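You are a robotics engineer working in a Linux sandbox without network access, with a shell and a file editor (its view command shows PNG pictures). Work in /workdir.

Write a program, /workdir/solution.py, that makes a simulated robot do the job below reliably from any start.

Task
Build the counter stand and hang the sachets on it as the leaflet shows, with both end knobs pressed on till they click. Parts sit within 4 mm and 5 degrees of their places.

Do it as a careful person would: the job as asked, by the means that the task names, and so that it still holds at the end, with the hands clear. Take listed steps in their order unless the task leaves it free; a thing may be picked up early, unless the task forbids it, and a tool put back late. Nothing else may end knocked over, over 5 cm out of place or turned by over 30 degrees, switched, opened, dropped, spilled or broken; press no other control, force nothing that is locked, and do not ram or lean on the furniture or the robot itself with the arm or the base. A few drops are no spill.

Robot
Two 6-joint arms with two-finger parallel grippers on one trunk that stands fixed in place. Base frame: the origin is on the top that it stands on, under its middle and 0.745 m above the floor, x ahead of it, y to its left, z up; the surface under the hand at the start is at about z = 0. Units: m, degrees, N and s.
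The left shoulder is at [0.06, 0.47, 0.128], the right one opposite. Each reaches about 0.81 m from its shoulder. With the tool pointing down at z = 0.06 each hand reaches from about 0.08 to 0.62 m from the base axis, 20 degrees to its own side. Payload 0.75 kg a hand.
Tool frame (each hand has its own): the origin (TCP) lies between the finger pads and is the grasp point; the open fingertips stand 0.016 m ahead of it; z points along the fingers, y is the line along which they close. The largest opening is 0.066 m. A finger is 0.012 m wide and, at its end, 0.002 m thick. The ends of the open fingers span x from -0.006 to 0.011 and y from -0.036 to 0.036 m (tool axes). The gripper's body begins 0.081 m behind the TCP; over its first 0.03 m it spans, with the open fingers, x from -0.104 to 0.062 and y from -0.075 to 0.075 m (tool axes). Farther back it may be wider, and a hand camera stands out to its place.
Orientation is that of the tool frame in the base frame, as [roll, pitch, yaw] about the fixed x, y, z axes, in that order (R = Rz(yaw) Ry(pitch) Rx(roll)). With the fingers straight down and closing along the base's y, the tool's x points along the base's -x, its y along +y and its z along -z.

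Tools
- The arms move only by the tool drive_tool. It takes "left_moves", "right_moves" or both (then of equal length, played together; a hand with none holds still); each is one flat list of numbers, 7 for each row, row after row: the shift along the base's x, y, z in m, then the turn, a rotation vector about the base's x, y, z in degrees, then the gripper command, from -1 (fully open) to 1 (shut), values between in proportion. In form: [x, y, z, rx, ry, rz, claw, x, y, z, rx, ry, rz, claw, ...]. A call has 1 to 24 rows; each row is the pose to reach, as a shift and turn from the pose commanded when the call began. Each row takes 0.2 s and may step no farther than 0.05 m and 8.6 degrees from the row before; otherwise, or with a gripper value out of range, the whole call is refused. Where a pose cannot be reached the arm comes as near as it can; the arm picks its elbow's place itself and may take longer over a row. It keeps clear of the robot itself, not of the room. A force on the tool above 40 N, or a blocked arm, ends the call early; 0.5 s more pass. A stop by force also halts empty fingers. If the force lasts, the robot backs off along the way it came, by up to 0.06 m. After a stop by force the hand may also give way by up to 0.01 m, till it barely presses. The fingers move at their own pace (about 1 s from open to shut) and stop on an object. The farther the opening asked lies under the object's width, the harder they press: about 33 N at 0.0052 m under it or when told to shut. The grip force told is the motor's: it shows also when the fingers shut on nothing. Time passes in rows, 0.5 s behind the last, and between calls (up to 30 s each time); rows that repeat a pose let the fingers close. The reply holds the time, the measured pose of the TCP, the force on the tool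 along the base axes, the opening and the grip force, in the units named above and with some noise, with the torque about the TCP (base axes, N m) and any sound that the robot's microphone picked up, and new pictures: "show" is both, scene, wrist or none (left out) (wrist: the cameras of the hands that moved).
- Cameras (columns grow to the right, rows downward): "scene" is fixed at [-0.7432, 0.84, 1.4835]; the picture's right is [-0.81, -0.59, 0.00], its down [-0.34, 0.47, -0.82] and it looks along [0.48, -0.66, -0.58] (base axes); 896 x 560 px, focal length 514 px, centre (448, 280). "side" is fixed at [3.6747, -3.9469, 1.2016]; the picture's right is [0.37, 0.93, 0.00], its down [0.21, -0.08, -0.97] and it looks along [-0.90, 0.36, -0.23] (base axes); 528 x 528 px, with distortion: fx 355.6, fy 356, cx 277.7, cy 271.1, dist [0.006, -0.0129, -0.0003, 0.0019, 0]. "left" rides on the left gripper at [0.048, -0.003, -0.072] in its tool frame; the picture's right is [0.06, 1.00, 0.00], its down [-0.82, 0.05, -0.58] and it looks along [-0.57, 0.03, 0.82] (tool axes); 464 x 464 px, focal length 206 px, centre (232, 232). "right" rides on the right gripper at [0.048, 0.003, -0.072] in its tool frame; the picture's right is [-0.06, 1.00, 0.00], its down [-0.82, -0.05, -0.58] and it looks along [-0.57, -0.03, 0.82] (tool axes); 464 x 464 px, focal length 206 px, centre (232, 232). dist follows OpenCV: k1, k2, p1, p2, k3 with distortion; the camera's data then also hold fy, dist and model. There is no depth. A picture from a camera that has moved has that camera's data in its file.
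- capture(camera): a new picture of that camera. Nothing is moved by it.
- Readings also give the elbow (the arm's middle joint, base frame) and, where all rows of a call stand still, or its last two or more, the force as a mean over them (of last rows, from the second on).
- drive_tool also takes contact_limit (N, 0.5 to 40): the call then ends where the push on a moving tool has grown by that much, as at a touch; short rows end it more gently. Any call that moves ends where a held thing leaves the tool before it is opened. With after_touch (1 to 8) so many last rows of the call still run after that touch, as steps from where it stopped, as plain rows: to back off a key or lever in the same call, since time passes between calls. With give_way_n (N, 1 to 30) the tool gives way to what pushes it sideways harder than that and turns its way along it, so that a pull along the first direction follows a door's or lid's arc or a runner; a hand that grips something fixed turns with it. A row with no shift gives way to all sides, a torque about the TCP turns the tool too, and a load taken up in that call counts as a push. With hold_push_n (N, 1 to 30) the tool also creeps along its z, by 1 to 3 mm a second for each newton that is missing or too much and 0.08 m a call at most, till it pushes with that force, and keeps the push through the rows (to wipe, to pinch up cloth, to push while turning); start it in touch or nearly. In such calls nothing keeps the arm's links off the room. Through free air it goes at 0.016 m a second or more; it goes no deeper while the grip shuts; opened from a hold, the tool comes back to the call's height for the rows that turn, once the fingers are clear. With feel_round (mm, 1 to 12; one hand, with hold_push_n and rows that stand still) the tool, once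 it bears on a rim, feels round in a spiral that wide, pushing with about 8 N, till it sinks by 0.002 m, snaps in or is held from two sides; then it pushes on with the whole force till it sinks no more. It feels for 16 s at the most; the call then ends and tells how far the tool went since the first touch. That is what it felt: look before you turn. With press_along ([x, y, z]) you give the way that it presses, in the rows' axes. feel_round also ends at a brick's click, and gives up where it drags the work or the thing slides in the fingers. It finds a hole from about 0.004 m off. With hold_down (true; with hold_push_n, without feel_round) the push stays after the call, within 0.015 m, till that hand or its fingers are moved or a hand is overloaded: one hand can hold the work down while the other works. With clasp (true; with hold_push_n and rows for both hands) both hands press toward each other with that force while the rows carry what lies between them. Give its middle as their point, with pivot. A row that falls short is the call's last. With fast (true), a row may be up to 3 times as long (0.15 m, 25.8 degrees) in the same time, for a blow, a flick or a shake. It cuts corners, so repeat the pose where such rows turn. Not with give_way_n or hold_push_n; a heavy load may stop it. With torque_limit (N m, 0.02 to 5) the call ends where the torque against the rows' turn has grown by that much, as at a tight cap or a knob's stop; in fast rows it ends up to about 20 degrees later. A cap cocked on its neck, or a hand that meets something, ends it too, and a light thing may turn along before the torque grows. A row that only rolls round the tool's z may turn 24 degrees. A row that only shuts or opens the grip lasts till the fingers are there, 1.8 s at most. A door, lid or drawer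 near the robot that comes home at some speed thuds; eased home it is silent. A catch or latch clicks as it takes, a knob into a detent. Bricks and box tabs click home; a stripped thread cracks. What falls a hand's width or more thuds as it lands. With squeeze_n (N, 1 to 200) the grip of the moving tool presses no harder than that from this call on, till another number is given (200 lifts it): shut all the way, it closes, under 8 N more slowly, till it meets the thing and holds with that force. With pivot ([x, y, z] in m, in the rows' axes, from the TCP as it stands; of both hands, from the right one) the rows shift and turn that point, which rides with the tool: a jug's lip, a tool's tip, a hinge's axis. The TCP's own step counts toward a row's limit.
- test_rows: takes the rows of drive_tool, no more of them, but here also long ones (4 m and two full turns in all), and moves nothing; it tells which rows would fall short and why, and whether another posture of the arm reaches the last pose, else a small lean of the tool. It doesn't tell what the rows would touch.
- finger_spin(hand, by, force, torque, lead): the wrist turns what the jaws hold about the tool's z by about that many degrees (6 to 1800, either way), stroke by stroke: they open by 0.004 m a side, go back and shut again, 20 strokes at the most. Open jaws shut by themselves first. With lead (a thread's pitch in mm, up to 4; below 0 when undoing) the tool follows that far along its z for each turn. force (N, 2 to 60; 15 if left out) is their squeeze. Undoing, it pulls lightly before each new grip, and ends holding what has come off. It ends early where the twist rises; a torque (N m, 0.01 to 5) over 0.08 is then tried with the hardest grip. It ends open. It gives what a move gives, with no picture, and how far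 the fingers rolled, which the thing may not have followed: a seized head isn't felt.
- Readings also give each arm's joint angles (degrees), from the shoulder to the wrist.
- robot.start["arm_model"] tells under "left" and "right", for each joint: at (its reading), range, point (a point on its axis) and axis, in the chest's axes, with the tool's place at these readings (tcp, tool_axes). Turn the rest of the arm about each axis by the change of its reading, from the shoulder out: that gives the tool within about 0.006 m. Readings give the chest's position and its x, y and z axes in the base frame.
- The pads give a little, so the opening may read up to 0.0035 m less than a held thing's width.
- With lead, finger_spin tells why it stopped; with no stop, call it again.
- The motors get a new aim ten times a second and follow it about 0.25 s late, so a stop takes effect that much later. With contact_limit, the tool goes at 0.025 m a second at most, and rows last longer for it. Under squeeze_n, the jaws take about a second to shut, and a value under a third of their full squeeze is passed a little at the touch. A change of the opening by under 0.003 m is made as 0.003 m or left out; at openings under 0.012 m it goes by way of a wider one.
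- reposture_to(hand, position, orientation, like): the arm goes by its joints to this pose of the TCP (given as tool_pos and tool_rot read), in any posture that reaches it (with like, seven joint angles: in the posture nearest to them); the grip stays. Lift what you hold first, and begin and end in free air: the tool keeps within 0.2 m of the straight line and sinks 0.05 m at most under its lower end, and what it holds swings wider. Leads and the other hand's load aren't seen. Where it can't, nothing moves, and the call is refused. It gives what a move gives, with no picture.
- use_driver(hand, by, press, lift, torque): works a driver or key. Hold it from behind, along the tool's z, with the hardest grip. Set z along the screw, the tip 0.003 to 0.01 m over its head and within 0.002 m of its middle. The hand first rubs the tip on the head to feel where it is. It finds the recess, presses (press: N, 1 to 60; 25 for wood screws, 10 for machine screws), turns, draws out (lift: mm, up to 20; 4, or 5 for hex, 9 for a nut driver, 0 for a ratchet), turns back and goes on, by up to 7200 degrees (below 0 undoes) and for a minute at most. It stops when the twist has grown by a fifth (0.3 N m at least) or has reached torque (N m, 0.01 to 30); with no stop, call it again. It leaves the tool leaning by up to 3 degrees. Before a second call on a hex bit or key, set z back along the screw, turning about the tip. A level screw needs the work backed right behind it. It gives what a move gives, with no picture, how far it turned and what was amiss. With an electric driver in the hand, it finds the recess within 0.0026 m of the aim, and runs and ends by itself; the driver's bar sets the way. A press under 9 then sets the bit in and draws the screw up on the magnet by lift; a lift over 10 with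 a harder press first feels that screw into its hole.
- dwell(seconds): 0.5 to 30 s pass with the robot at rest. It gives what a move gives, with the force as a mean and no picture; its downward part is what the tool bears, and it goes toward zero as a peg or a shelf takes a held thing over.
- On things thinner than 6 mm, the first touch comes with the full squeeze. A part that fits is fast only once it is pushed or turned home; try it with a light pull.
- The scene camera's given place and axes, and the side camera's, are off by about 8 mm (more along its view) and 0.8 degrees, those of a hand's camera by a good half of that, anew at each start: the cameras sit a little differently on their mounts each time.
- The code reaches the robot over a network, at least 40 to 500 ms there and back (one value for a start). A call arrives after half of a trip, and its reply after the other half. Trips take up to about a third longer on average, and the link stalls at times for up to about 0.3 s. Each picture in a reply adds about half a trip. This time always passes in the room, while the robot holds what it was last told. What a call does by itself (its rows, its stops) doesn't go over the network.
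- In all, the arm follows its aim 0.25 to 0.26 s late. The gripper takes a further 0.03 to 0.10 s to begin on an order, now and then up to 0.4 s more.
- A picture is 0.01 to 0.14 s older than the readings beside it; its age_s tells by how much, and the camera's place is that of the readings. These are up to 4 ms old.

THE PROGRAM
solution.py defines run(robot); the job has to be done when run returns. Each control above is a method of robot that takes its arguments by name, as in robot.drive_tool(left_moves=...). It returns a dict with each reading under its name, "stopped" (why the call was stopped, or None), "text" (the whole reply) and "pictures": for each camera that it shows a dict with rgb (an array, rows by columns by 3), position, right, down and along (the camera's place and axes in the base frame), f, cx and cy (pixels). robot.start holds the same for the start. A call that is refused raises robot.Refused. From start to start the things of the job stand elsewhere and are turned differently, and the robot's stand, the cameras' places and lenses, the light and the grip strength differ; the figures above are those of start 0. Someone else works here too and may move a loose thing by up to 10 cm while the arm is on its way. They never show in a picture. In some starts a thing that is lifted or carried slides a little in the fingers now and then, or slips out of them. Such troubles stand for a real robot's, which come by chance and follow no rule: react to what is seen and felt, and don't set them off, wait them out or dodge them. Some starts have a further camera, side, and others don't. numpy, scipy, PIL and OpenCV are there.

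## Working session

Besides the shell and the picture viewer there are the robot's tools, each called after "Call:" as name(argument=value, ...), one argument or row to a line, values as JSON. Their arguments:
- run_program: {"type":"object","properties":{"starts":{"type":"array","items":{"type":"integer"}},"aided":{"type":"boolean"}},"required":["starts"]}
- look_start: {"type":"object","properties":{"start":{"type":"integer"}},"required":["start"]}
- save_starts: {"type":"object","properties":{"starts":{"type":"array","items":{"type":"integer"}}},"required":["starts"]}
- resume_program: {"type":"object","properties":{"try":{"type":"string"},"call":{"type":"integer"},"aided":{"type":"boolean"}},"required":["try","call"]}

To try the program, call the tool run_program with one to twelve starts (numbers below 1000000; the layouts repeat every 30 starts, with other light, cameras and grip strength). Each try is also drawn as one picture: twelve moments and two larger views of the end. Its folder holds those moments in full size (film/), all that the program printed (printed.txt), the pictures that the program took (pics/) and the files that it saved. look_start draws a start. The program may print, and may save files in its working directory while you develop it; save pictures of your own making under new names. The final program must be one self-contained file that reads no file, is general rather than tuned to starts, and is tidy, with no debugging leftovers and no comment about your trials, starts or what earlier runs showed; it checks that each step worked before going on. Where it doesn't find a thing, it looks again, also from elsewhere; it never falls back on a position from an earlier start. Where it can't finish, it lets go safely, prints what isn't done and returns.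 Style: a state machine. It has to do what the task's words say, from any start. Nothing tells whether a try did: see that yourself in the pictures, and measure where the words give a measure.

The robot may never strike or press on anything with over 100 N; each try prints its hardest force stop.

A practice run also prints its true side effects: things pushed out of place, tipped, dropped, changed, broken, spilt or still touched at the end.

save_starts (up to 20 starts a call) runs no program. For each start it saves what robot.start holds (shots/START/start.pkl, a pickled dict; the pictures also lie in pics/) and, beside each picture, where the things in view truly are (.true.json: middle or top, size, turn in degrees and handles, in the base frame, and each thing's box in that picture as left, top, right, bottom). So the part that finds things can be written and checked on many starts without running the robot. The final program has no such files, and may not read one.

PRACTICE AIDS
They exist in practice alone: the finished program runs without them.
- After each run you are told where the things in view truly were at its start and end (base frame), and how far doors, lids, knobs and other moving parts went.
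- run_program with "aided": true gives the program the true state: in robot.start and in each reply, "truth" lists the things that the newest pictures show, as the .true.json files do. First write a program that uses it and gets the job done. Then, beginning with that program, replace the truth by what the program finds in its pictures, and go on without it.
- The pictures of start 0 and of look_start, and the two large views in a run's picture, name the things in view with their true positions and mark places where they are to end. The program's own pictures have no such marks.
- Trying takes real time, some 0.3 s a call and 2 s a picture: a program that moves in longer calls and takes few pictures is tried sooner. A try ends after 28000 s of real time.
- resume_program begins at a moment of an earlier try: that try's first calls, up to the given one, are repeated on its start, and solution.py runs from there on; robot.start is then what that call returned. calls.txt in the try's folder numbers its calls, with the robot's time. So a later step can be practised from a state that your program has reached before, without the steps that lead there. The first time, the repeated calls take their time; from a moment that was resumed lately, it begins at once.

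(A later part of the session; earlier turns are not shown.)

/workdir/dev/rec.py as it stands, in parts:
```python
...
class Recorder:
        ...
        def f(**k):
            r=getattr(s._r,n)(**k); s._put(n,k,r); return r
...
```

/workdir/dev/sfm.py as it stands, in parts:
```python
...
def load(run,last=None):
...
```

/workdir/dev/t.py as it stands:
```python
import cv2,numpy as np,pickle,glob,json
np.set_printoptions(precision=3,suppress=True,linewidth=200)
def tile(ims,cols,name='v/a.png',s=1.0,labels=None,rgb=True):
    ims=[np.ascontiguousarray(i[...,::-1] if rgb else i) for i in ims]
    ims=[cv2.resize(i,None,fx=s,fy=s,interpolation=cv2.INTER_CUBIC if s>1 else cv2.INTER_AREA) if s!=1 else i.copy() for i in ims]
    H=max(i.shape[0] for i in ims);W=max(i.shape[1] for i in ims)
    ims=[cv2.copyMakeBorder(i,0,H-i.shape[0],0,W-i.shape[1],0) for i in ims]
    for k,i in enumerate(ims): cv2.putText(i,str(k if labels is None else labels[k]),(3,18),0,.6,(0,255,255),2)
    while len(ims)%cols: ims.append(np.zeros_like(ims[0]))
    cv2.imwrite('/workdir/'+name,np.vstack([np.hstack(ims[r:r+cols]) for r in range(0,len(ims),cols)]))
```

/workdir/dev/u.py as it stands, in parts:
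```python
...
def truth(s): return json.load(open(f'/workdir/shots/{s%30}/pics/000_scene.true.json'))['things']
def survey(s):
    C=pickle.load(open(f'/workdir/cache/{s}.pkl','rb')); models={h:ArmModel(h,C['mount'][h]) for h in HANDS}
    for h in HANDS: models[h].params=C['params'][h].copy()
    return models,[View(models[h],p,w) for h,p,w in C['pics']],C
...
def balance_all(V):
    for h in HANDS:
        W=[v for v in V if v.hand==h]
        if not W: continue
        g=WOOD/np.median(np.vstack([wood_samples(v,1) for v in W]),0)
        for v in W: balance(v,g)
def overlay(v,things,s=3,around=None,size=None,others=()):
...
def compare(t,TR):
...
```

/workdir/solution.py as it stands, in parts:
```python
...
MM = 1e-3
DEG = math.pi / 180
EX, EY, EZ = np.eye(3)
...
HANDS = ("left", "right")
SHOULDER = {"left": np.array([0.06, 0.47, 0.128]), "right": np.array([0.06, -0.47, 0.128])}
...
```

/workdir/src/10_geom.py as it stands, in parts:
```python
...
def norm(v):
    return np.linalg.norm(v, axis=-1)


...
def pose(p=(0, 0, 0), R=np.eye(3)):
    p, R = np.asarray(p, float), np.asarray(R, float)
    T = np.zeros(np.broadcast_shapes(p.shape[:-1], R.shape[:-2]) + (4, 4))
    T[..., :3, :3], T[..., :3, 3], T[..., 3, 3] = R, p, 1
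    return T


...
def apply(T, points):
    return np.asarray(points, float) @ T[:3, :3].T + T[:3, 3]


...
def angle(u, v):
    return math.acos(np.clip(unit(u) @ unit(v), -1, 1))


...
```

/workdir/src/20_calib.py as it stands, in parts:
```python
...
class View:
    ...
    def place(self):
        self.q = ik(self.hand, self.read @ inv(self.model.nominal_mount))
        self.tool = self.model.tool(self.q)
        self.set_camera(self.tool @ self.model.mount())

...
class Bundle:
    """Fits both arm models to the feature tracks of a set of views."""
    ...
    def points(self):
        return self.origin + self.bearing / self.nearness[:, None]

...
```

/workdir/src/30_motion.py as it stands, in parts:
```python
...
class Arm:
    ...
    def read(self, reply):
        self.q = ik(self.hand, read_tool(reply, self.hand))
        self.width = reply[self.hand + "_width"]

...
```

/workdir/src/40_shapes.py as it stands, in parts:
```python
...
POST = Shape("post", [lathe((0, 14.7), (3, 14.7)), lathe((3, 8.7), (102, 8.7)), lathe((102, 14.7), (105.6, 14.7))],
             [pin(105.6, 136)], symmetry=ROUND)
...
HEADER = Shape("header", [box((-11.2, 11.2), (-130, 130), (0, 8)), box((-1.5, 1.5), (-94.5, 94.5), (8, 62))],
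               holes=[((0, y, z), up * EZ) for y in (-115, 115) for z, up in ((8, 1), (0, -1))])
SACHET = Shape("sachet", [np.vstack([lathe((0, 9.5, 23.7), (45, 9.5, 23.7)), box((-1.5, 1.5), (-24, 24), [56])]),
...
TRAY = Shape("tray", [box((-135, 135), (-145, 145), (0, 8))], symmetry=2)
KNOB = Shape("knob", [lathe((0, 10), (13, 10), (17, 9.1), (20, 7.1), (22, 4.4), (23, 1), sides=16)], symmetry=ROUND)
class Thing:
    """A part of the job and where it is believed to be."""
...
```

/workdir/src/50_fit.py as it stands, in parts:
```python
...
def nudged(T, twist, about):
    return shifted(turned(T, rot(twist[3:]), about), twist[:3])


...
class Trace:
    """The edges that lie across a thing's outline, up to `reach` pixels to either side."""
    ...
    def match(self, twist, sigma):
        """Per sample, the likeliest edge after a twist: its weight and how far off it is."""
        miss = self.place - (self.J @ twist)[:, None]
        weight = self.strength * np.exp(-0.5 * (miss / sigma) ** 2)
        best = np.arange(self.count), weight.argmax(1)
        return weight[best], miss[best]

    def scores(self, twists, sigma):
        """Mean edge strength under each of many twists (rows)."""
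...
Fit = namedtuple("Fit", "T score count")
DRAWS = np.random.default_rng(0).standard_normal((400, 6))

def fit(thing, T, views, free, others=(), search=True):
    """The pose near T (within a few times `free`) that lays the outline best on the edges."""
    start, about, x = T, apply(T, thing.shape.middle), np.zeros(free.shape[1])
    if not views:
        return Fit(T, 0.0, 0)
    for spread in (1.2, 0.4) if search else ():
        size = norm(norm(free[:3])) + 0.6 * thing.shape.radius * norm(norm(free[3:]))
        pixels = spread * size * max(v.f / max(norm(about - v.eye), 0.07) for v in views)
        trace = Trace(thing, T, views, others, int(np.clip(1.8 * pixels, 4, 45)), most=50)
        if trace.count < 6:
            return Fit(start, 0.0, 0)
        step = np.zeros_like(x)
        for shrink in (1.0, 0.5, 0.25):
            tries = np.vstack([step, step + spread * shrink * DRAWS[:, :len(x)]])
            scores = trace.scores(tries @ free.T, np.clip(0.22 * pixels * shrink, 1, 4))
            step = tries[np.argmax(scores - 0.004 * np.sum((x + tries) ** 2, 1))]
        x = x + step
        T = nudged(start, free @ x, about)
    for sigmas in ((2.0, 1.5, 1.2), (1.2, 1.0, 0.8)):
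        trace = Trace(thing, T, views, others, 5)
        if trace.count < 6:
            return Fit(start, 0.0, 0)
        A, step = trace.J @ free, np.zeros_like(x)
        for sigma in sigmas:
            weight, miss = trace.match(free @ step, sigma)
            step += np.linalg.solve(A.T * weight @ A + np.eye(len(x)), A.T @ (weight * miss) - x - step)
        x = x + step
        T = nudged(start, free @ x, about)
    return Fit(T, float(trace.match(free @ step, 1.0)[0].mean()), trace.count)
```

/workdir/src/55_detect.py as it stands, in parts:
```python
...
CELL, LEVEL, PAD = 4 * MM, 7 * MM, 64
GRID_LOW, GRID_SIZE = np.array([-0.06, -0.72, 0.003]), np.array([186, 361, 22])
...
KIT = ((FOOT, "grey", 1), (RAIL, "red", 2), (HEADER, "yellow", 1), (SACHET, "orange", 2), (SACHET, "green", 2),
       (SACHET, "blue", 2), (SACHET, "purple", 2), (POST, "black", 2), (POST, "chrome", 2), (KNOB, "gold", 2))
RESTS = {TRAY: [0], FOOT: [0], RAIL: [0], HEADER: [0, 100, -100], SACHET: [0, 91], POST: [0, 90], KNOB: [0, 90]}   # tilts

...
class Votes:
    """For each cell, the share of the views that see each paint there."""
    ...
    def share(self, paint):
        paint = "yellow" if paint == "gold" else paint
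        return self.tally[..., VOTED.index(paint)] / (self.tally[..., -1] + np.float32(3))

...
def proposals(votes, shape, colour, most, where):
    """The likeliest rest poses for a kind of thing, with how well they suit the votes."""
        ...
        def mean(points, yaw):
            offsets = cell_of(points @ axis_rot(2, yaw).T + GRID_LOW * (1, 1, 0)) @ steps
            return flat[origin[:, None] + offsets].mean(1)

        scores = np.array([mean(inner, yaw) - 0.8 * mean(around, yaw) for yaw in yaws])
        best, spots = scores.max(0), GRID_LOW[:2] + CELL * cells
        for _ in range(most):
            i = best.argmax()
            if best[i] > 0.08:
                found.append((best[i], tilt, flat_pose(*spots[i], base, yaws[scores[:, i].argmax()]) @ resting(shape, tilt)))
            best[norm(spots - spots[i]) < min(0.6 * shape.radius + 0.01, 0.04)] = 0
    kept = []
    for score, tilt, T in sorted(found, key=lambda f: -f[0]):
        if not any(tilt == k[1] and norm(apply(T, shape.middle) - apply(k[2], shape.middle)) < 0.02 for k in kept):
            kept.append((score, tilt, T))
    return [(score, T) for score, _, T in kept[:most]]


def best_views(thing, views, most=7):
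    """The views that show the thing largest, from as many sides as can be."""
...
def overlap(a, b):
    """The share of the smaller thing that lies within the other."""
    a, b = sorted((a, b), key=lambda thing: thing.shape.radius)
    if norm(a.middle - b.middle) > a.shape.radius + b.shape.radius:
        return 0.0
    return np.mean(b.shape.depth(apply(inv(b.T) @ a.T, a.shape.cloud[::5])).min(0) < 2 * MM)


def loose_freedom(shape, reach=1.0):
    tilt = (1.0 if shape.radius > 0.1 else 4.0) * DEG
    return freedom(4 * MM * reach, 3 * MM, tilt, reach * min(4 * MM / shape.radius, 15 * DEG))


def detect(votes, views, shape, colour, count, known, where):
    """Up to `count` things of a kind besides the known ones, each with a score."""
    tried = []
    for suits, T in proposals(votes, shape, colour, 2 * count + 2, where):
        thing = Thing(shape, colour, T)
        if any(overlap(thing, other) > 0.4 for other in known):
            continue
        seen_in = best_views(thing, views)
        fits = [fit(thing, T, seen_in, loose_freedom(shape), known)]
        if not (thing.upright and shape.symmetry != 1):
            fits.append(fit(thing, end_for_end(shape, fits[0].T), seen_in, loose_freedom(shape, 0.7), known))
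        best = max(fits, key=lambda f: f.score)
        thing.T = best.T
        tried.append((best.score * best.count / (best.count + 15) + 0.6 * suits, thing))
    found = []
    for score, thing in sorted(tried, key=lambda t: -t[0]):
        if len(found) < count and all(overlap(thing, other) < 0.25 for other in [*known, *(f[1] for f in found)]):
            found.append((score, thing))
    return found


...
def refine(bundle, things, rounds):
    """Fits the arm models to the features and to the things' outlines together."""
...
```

View /workdir/v/a.png

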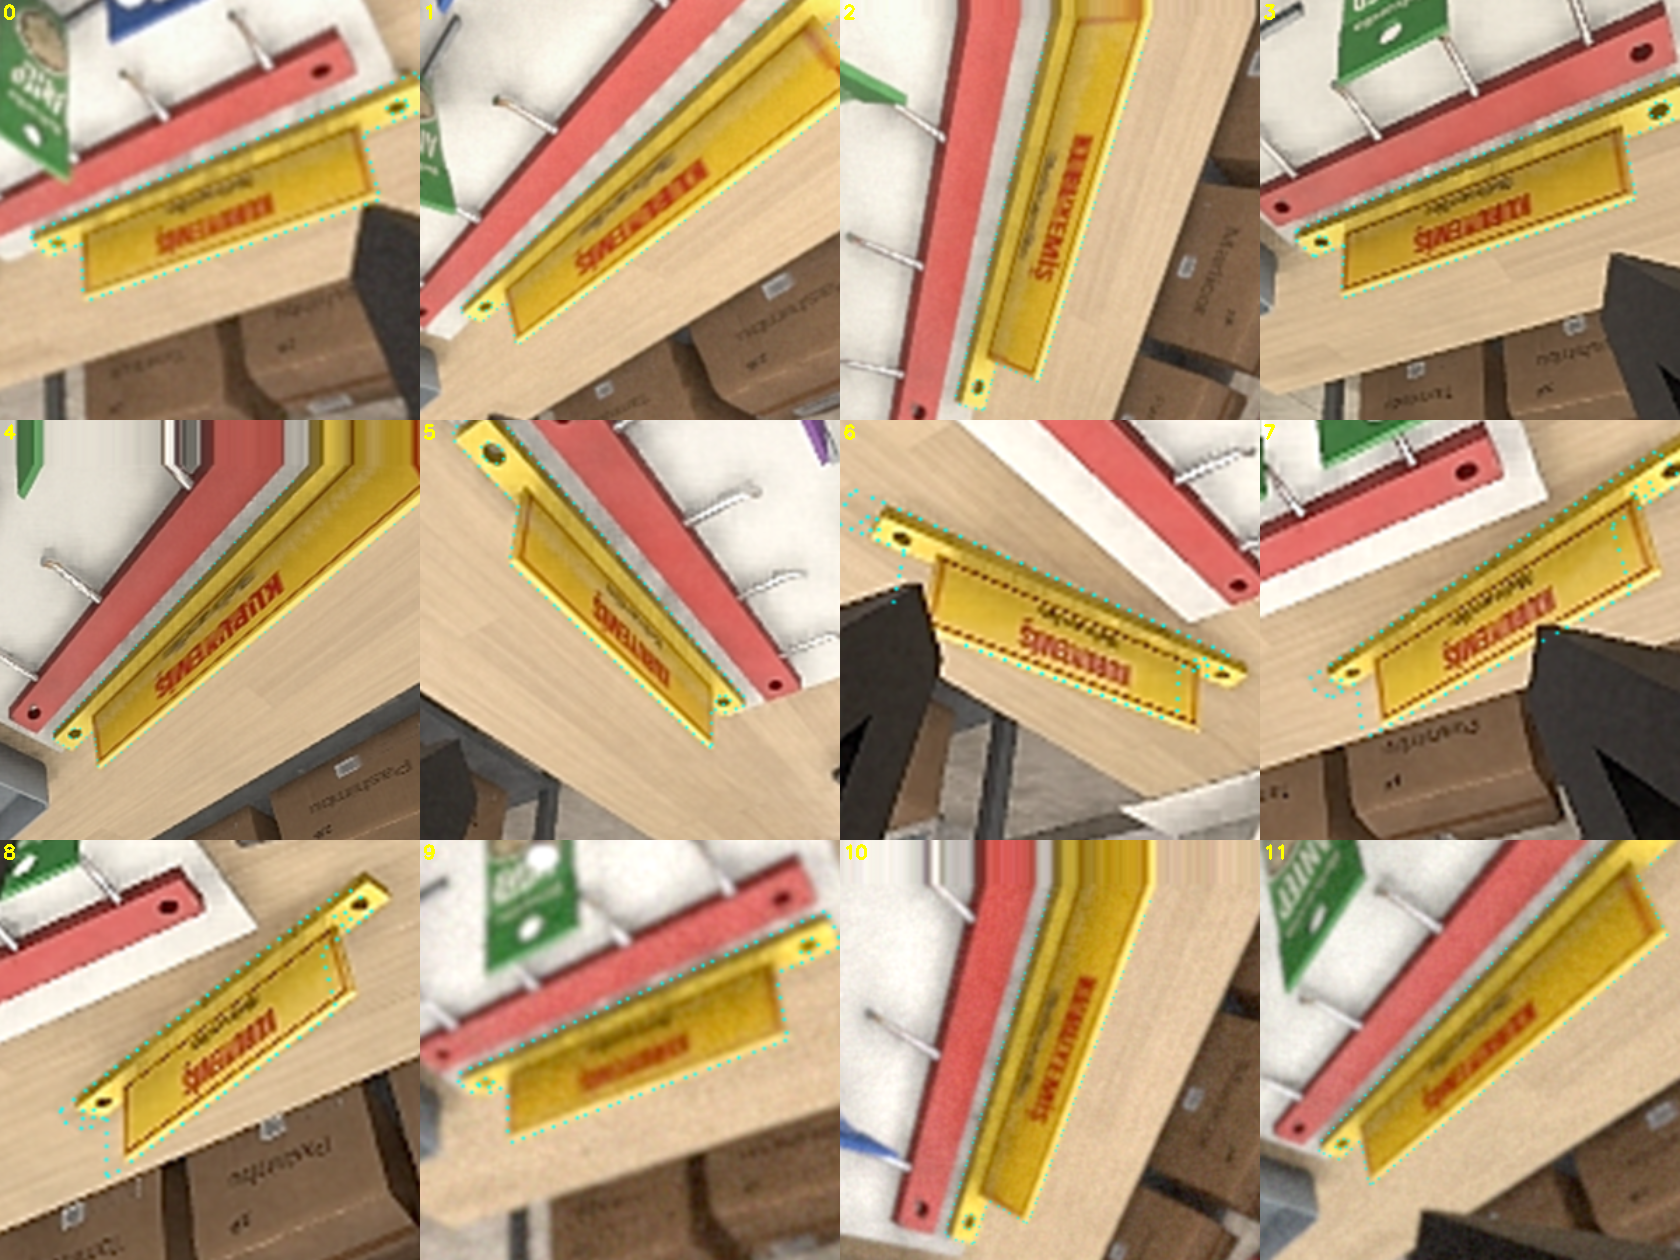

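```bash
cd /workdir && python - <<'E'
s=open('src/40_shapes.py').read()
s=s.replace("for z, up in ((8, 1), (0, -1))])","for z, up in ((8, 1), (0, -1))], symmetry=2)")
open('src/40_shapes.py','w').write(s)
s=open('src/50_fit.py').read()
i=s.index('def fit(thing')
s=s[:i]+'''def fit(thing, T, views, free, others=(), search=True):
    """The pose near T (within a few times `free`) that lays the outline best on the edges."""
    about, x = apply(T, thing.shape.middle), np.zeros(free.shape[1])
    size = norm(norm(free[:3])) + 0.6 * thing.shape.radius * norm(norm(free[3:]))
    pixels = size * max([view.f / max(norm(about - view.eye), 0.07) for view in views], default=0)
    stages = [("cloud", 1.2), ("cloud", 0.4), ("descent", 2.0), ("scan", 1.2)] if search else [("descent", 2.0)]
    for stage, spread in stages + [("descent", 1.2)]:
        reach = 5 if stage == "descent" else int(np.clip(1.8 * spread * pixels, 4, 45))
        trace = Trace(thing, nudged(T, free @ x, about), views, others, reach, 50 if stage == "cloud" else 90)
        if trace.count < 6:
            return Fit(T, 0.0, 0)
        A, step = trace.J @ free, np.zeros_like(x)
        for shrink in (1.0, 0.5, 0.25):
            if stage == "descent":
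                weight, miss = trace.match(free @ step, spread * (0.5 + 0.5 * shrink))
                step += np.linalg.solve(A.T * weight @ A + np.eye(len(x)), A.T @ (weight * miss) - x - step)
                continue
            if stage == "cloud":
                tries, sigma = spread * shrink * DRAWS[:, :len(x)], np.clip(0.22 * spread * pixels * shrink, 1, 4)
            else:
                directions = np.linalg.eigh(A.T @ A + np.diag(1e3 / norm(trace.J @ free / trace.count ** 0.5, ).mean() * 0 + np.zeros(len(x))))[1].T
                tries, sigma = np.vstack([np.outer(np.linspace(-4, 4, 65) * shrink, d) for d in directions]), 1.0
            tries = np.vstack([step, step + tries])
            step = tries[np.argmax(trace.scores(tries @ free.T, sigma) - 0.003 * np.sum((x + tries) ** 2, 1))]
        x = x + step
    return Fit(nudged(T, free @ x, about), float(trace.match(free @ step, 1.0)[0].mean()), trace.count)
'''
s=s.replace("np.linalg.eigh(A.T @ A + np.diag(1e3 / norm(trace.J @ free / trace.count ** 0.5, ).mean() * 0 + np.zeros(len(x))))[1].T","np.linalg.eigh(A.T @ A)[1].T")
open('src/50_fit.py','w').write(s)
s=open('src/55_detect.py').read()
s=s.replace("HEADER: [0, 100, -100]","HEADER: [0, 100]")
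s=s.replace('''    kept = []
    for score, tilt, T in sorted(found, key=lambda f: -f[0]):
        if not any(tilt == k[1] and norm(apply(T, shape.middle) - apply(k[2], shape.middle)) < 0.02 for k in kept):
            kept.append((score, tilt, T))
    return [(score, T) for score, _, T in kept[:most]]
''','''    kept = []
    for score, tilt, T in sorted(found, key=lambda f: -f[0]):
        rivals = [apply(k[2], shape.middle) for k in kept if k[1] == tilt]
        if len(rivals) < most and all(norm(apply(T, shape.middle) - rival) > 0.02 for rival in rivals):
            kept.append((score, tilt, T))
    return [(score, T) for score, _, T in kept]
''')
s=s.replace("proposals(votes, shape, colour, 2 * count + 2, where)","proposals(votes, shape, colour, count + 2 + 2 * (shape is POST), where)")
s=s.replace("        if any(overlap(thing, other) > 0.4 for other in known):","        if any(overlap(thing, other) > 0.4 for other in known if other.shape is not TRAY):")
s=s.replace("    found = []\n    for score, thing in sorted(tried","    found, known = [], [other for other in known if other.shape is not TRAY]\n    for score, thing in sorted(tried")
s+='''

def disc(radius):
    size = 2 * round(radius / CELL) + 1
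    return cv2.getStructuringElement(cv2.MORPH_ELLIPSE, (size, size))


def robot_feet(spots):
    """Where the camera mast and the arms stand."""
    return (norm(spots) < 0.05) | np.any([norm(spots - SHOULDER[hand][:2]) < 0.1 for hand in HANDS], 0)


def covered(things, spots, margin=0.0):
    """Which spots lie under or within `margin` of the things."""
    mask = np.zeros(spots.shape[:2], np.uint8)
    for thing in things:
        corners = (apply(thing.T, thing.shape.corners)[:, :2] - GRID_LOW[:2]) / CELL
        cv2.fillConvexPoly(mask, cv2.convexHull(np.rint(corners[:, ::-1]).astype(np.int32)), 1)
    return cv2.dilate(mask, disc(margin)) > 0


def worktop(votes, things):
    """The columns over the bench top and the trays, where loose things can be."""
    spots = votes.spots()
    bare = (votes.share("wood")[..., 0] > 0.4) | covered(things, spots, CELL) | robot_feet(spots)
    bare = cv2.morphologyEx(bare.astype(np.uint8), cv2.MORPH_OPEN, disc(0.008))
    labels = ndimage.label(cv2.morphologyEx(bare, cv2.MORPH_CLOSE, disc(0.07)))[0]
    return (labels == np.bincount(labels[labels > 0]).argmax()) & ~robot_feet(spots)
'''
open('src/55_detect.py','w').write(s)
E
cat > /tmp/det.py <<'E'
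exec(open('dev/u.py').read())
for s in map(int,sys.argv[1:]):
    m,V,C=survey(s); balance_all(V); t0=time.time()
    b=Bundle(m,V)
    for sc in [30,10,4,2,1,.7,.7]: b.step(sc)
    votes=Votes(V); t1=time.time(); known=[]; where=~robot_feet(votes.spots()); sc={}
    for shape,colour,n in ((TRAY,'white',2),)+KIT[:2]:
        for q,t in detect(votes,V,shape,colour,n,known,where): known.append(t); sc[t]=q
    refine(b,known,3); votes=Votes(V); where=worktop(votes,known)
    for shape,colour,n in KIT[2:]:
        for q,t in detect(votes,V,shape,colour,n,known,where): known.append(t); sc[t]=q
    refine(b,known,3)
    TR=truth(s); cs={t:compare(t,TR) for t in known}; off=np.median([c[0] for c in cs.values() if c],0); out=[]
    for t in known:
        c=cs[t]
        if t.shape is KNOB: out.append('K%.2f(%d,%d,%d t%d)'%(sc[t],*t.middle/MM,angle(t.T[:3,2],EZ)/DEG))
        elif c and (norm(c[0]-off)>5 or abs(c[1])>5 or abs(c[2])>6): out.append('%s %.2f %s t%d y%d;'%(t,sc[t],np.round(c[0]-off).astype(int),c[1],c[2]))
    print(s,len(known),np.round(off).astype(int),'min%.2f'%min(sc[t] for t in known),'%.0fs'%(time.time()-t0),*out,flush=True)
    pickle.dump(dict(params={h:m[h].params for h in m},things=[(t.shape.kind,t.colour,t.T) for t in known],where=where,points=b.points(),err=np.bincount(b.track,b.error)/np.bincount(b.track),n=np.bincount(b.track)),open(f'cache/d{s}.pkl','wb'))
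E
(python /tmp/det.py $(seq 0 2 29) 32 > /tmp/o1 2>&1 & python /tmp/det.py $(seq 1 2 29) > /tmp/o2 2>&1; wait); sort -n /tmp/o1 /tmp/o2
```

```text
0 18 [-3  0 -1] min0.45 10s chrome post 0.45 [-106 -359  -54] t90 y0;
1 18 [ 3 -4 -1] min0.27 10s red rail 1.05 [ 6 -1  0] t0 y0; orange sachet 0.66 [ 4 -1 -4] t1 y0; orange sachet 0.62 [ 4  1 -3] t1 y0; blue sachet 0.70 [ 8  1 -2] t0 y-1; purple sachet 0.68 [ 6 -1 -2] t1 y0; purple sachet 0.64 [-6 -1  1] t1 y0; chrome post 0.66 [186  64 -71] t91 y0;
2 18 [12 17 -2] min0.17 9s grey foot 0.56 [24 -5  1] t3 y176; red rail 0.85 [0 7 2] t0 y4; yellow header 0.77 [  5 -52  -7] t1 y-3; orange sachet 0.47 [11  0  3] t1 y0; green sachet 0.19 [33 -4 -3] t2 y0; green sachet 0.17 [ 21   7 -27] t91 y-84; blue sachet 1.00 [-17   1   1] t0 y4; blue sachet 0.38 [-28  22  31] t-88 y-86; purple sachet 0.29 [-11  -9  -5] t7 y-88; black post 0.51 [-323  243  -60] t87 y0; black post 0.44 [-344 -203  -64] t90 y0; chrome post 0.59 [284 -69 -58] t96 y0; chrome post 0.43 [-325  188    0] t5 y0; K0.76(171,239,11 t1) K0.45(558,-331,20 t83)
3 18 [ 7  0 -1] min0.27 9s orange sachet 0.70 [-5  0 -2] t1 y0; black post 0.76 [-5  0  1] t0 y0; chrome post 0.77 [136  75 -70] t89 y0; chrome post 0.71 [138  -7 -70] t88 y0;
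4 18 [1 3 0] min0.68 10s
5 19 [-4 -1 -1] min0.28 10s yellow header 0.89 [  0 -20   2] t0 y0; purple sachet 0.46 [13 30 -4] t-2 y-89; chrome post 0.56 [-296  141  -61] t93 y0; chrome post 0.54 [-170 -257  -17] t1 y0; K0.91(484,-244,14 t84)
6 18 [ 8 -2 -2] min0.37 10s green sachet 0.37 [-8 20 -1] t5 y-64; chrome post 0.57 [-327  -18  -62] t89 y0;
7 18 [-1 -2 -1] min0.54 10s orange sachet 0.54 [ 1 -3  0] t4 y10; black post 0.56 [-277   39  -62] t89 y0;
8 18 [ 3 -2 -1] min0.50 10s black post 0.56 [-212  -37   -3] t3 y0; black post 0.50 [-211 -113   -4] t-9 y0;
9 18 [-2  1 -1] min0.59 10s yellow header 0.91 [ 2 -1 -6] t0 y0; chrome post 0.59 [ 68 106 -62] t87 y0;
10 18 [ 1  3 -2] min0.30 10s yellow header 0.84 [ 2 -1 -5] t1 y0; green sachet 0.43 [-12  14  -8] t6 y66; black post 0.64 [ 127 -209  -50] t88 y0; black post 0.52 [-195 -292    0] t2 y0; chrome post 0.47 [-196  352    0] t1 y0;
11 18 [-6 -2 -1] min0.46 9s blue sachet 0.46 [ 7 -8  2] t9 y7; black post 0.47 [-308  302  -63] t91 y0; black post 0.46 [-187  -32   10] t-3 y0; chrome post 0.58 [166  92 -70] t88 y0; chrome post 0.50 [-304  142  -63] t93 y0;
12 18 [ 2  0 -1] min0.40 9s yellow header 0.94 [ 0 -2 -6] t0 y0; green sachet 0.43 [11 13  0] t0 y85; chrome post 0.73 [ 234 -106  -69] t84 y0; chrome post 0.40 [ -26 -369    9] t-3 y0;
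13 18 [ 0 -1 -1] min0.64 9s chrome post 0.70 [132  84 -68] t90 y0;
14 18 [ 3  3 -1] min0.51 9s chrome post 0.51 [-298  199  -64] t95 y0;
15 18 [ 2 -2 -2] min0.48 9s black post 0.48 [-311 -169  -61] t92 y0; chrome post 0.63 [160  91 -68] t89 y0;
16 18 [-3  0 -1] min0.42 9s red rail 1.14 [6 0 1] t0 y0; yellow header 0.87 [ 2 -3 -5] t0 y0; orange sachet 1.02 [7 2 2] t0 y0; blue sachet 0.75 [6 1 0] t0 y0; purple sachet 0.82 [5 1 0] t0 y0; black post 0.55 [-240 -180   -3] t-1 y0; black post 0.42 [-193  370   -1] t0 y0; chrome post 0.51 [-189  178   -3] t2 y0;
17 18 [-5  1 -2] min0.44 9s black post 0.61 [-214 -219    0] t1 y0; chrome post 0.49 [-303   -7  -56] t92 y0; chrome post 0.44 [ 14  -6 -61] t91 y0;
18 18 [ 4  4 -1] min0.39 9s blue sachet 0.39 [  9 -17   6] t2 y-49; black post 0.46 [-266 -110  -51] t92 y0; chrome post 0.56 [ 97  49 -65] t86 y0;
19 18 [-2 -2 -1] min0.35 9s red rail 1.07 [5 0 1] t0 y0; blue sachet 0.77 [5 2 0] t0 y0; purple sachet 0.35 [20  2 -9] t5 y-86; black post 0.60 [-198 -168    0] t1 y0; chrome post 0.63 [242  11 -61] t91 y0;
20 18 [ 2 -1 -1] min0.49 11s chrome post 0.56 [-112 -297  -72] t92 y0;
21 18 [ 2  2 -2] min0.61 12s red rail 0.99 [-5  2  1] t0 y0; orange sachet 0.62 [-4  0 -2] t1 y1; blue sachet 0.95 [-7  0  1] t0 y0; purple sachet 0.78 [-6  0  0] t1 y3; chrome post 0.69 [128  22 -68] t88 y0; chrome post 0.61 [223 -39 -58] t88 y0;
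22 18 [ 5  1 -2] min0.57 12s chrome post 0.70 [160  91 -68] t89 y0; chrome post 0.66 [270 -25 -60] t91 y0;
23 18 [-2  3 -1] min0.65 12s chrome post 0.68 [224 -72 -68] t87 y0;
24 18 [ 0 -1 -2] min0.50 12s black post 0.50 [-209  -79   -3] t3 y0; chrome post 0.61 [140 200 -68] t88 y0; chrome post 0.50 [-197  178   -3] t0 y0;
25 18 [ 2 -1 -2] min0.35 13s black post 0.62 [248 -65 -52] t91 y0; chrome post 0.50 [  1 -42 -62] t90 y0; chrome post 0.49 [200 340 -60] t92 y0;
26 18 [-5  2 -1] min0.35 11s yellow header 0.88 [ 4  0 -5] t0 y0; purple sachet 0.35 [  6 -14   2] t0 y43; chrome post 0.59 [131  19 -70] t88 y0;
27 17 [ 0 -3 -1] min0.45 11s black post 0.51 [-310  168  -63] t88 y0; chrome post 0.45 [ 409 -454   -5] t3 y0;
28 18 [-1  2 -1] min0.37 11s purple sachet 0.37 [ 12 -21   0] t2 y68; black post 0.47 [-250 -102  -55] t80 y0; chrome post 0.44 [ 464 -338  -10] t5 y0;
29 18 [ 3  0 -2] min0.48 12s yellow header 0.86 [ 0 19  2] t0 y0; green sachet 0.48 [ 11 -16  -4] t5 y63; chrome post 0.65 [229 -47 -64] t80 y0; chrome post 0.48 [ -85 -303  -70] t90 y0;
32 18 [ 6  3 -1] min0.57 11s red rail 1.06 [-7  2  1] t0 y0; orange sachet 0.88 [-6  0 -1] t0 y-1; orange sachet 0.75 [-8  0  0] t0 y1; green sachet 0.75 [ 0 32 -3] t3 y-2; blue sachet 1.07 [-12   1   1] t0 y0; purple sachet 0.83 [-10   0   0] t0 y0; black post 0.75 [-6 -2  1] t0 y0; chrome post 0.70 [154 -31 -68] t90 y0; chrome post 0.57 [151  62 -67] t85 y0;
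```

```bash
cd /workdir && cat >> dev/u.py <<'E'
SH={s.kind:s for s in (FOOT,RAIL,HEADER,SACHET,POST,KNOB,TRAY)}
def detected(s):
    m,V,C=survey(s); D=pickle.load(open(f'/workdir/cache/d{s}.pkl','rb'))
    for h in m: m[h].params=D['params'][h].copy()
    for v in V: v.place()
    balance_all(V)
    return m,V,[Thing(SH[k],c,T) for k,c,T in D['things']],D
E
cat > /tmp/h.py <<'E'
exec(open('dev/u.py').read())
ims=[];lab=[]
for s in (3,22,13):
    m,V,K,D=detected(s)
    off=np.median([c[0] for c in (compare(t,truth(s)) for t in K) if c],0)*MM
    for r in truth(s):
        if r['name']=='post' and r['tilt']<3:
            T=pose(np.array(r['centre'])+off-POST.middle); F=[]
            for c in ('black','chrome'):
                th=Thing(POST,c,T); W=best_views(th,V); f=fit(th,T,W,loose_freedom(POST)); th.T=f.T; F.append((f.score,c,th))
            print(s,[(round(f[0],2),f[1]) for f in F]); th=max(F)[2]
            if th.colour=='chrome' or s==3:
                ims+=[overlay(v,[th] if i==0 else [],3,th.middle,.08) for i,v in enumerate(W[:3])]
tile(ims,6)
E
python /tmp/h.py
```

```text
3 [(0.56, 'black'), (0.49, 'chrome')]
3 [(0.61, 'black'), (0.49, 'chrome')]
3 [(0.17, 'black'), (0.53, 'chrome')]
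3 [(0.16, 'black'), (0.52, 'chrome')]
22 [(0.51, 'black'), (0.43, 'chrome')]
22 [(0.57, 'black'), (0.36, 'chrome')]
22 [(0.16, 'black'), (0.46, 'chrome')]
13 [(0.57, 'black'), (0.44, 'chrome')]
13 [(0.65, 'black'), (0.43, 'chrome')]
13 [(0.16, 'black'), (0.61, 'chrome')]
13 [(0.17, 'black'), (0.55, 'chrome')]
```

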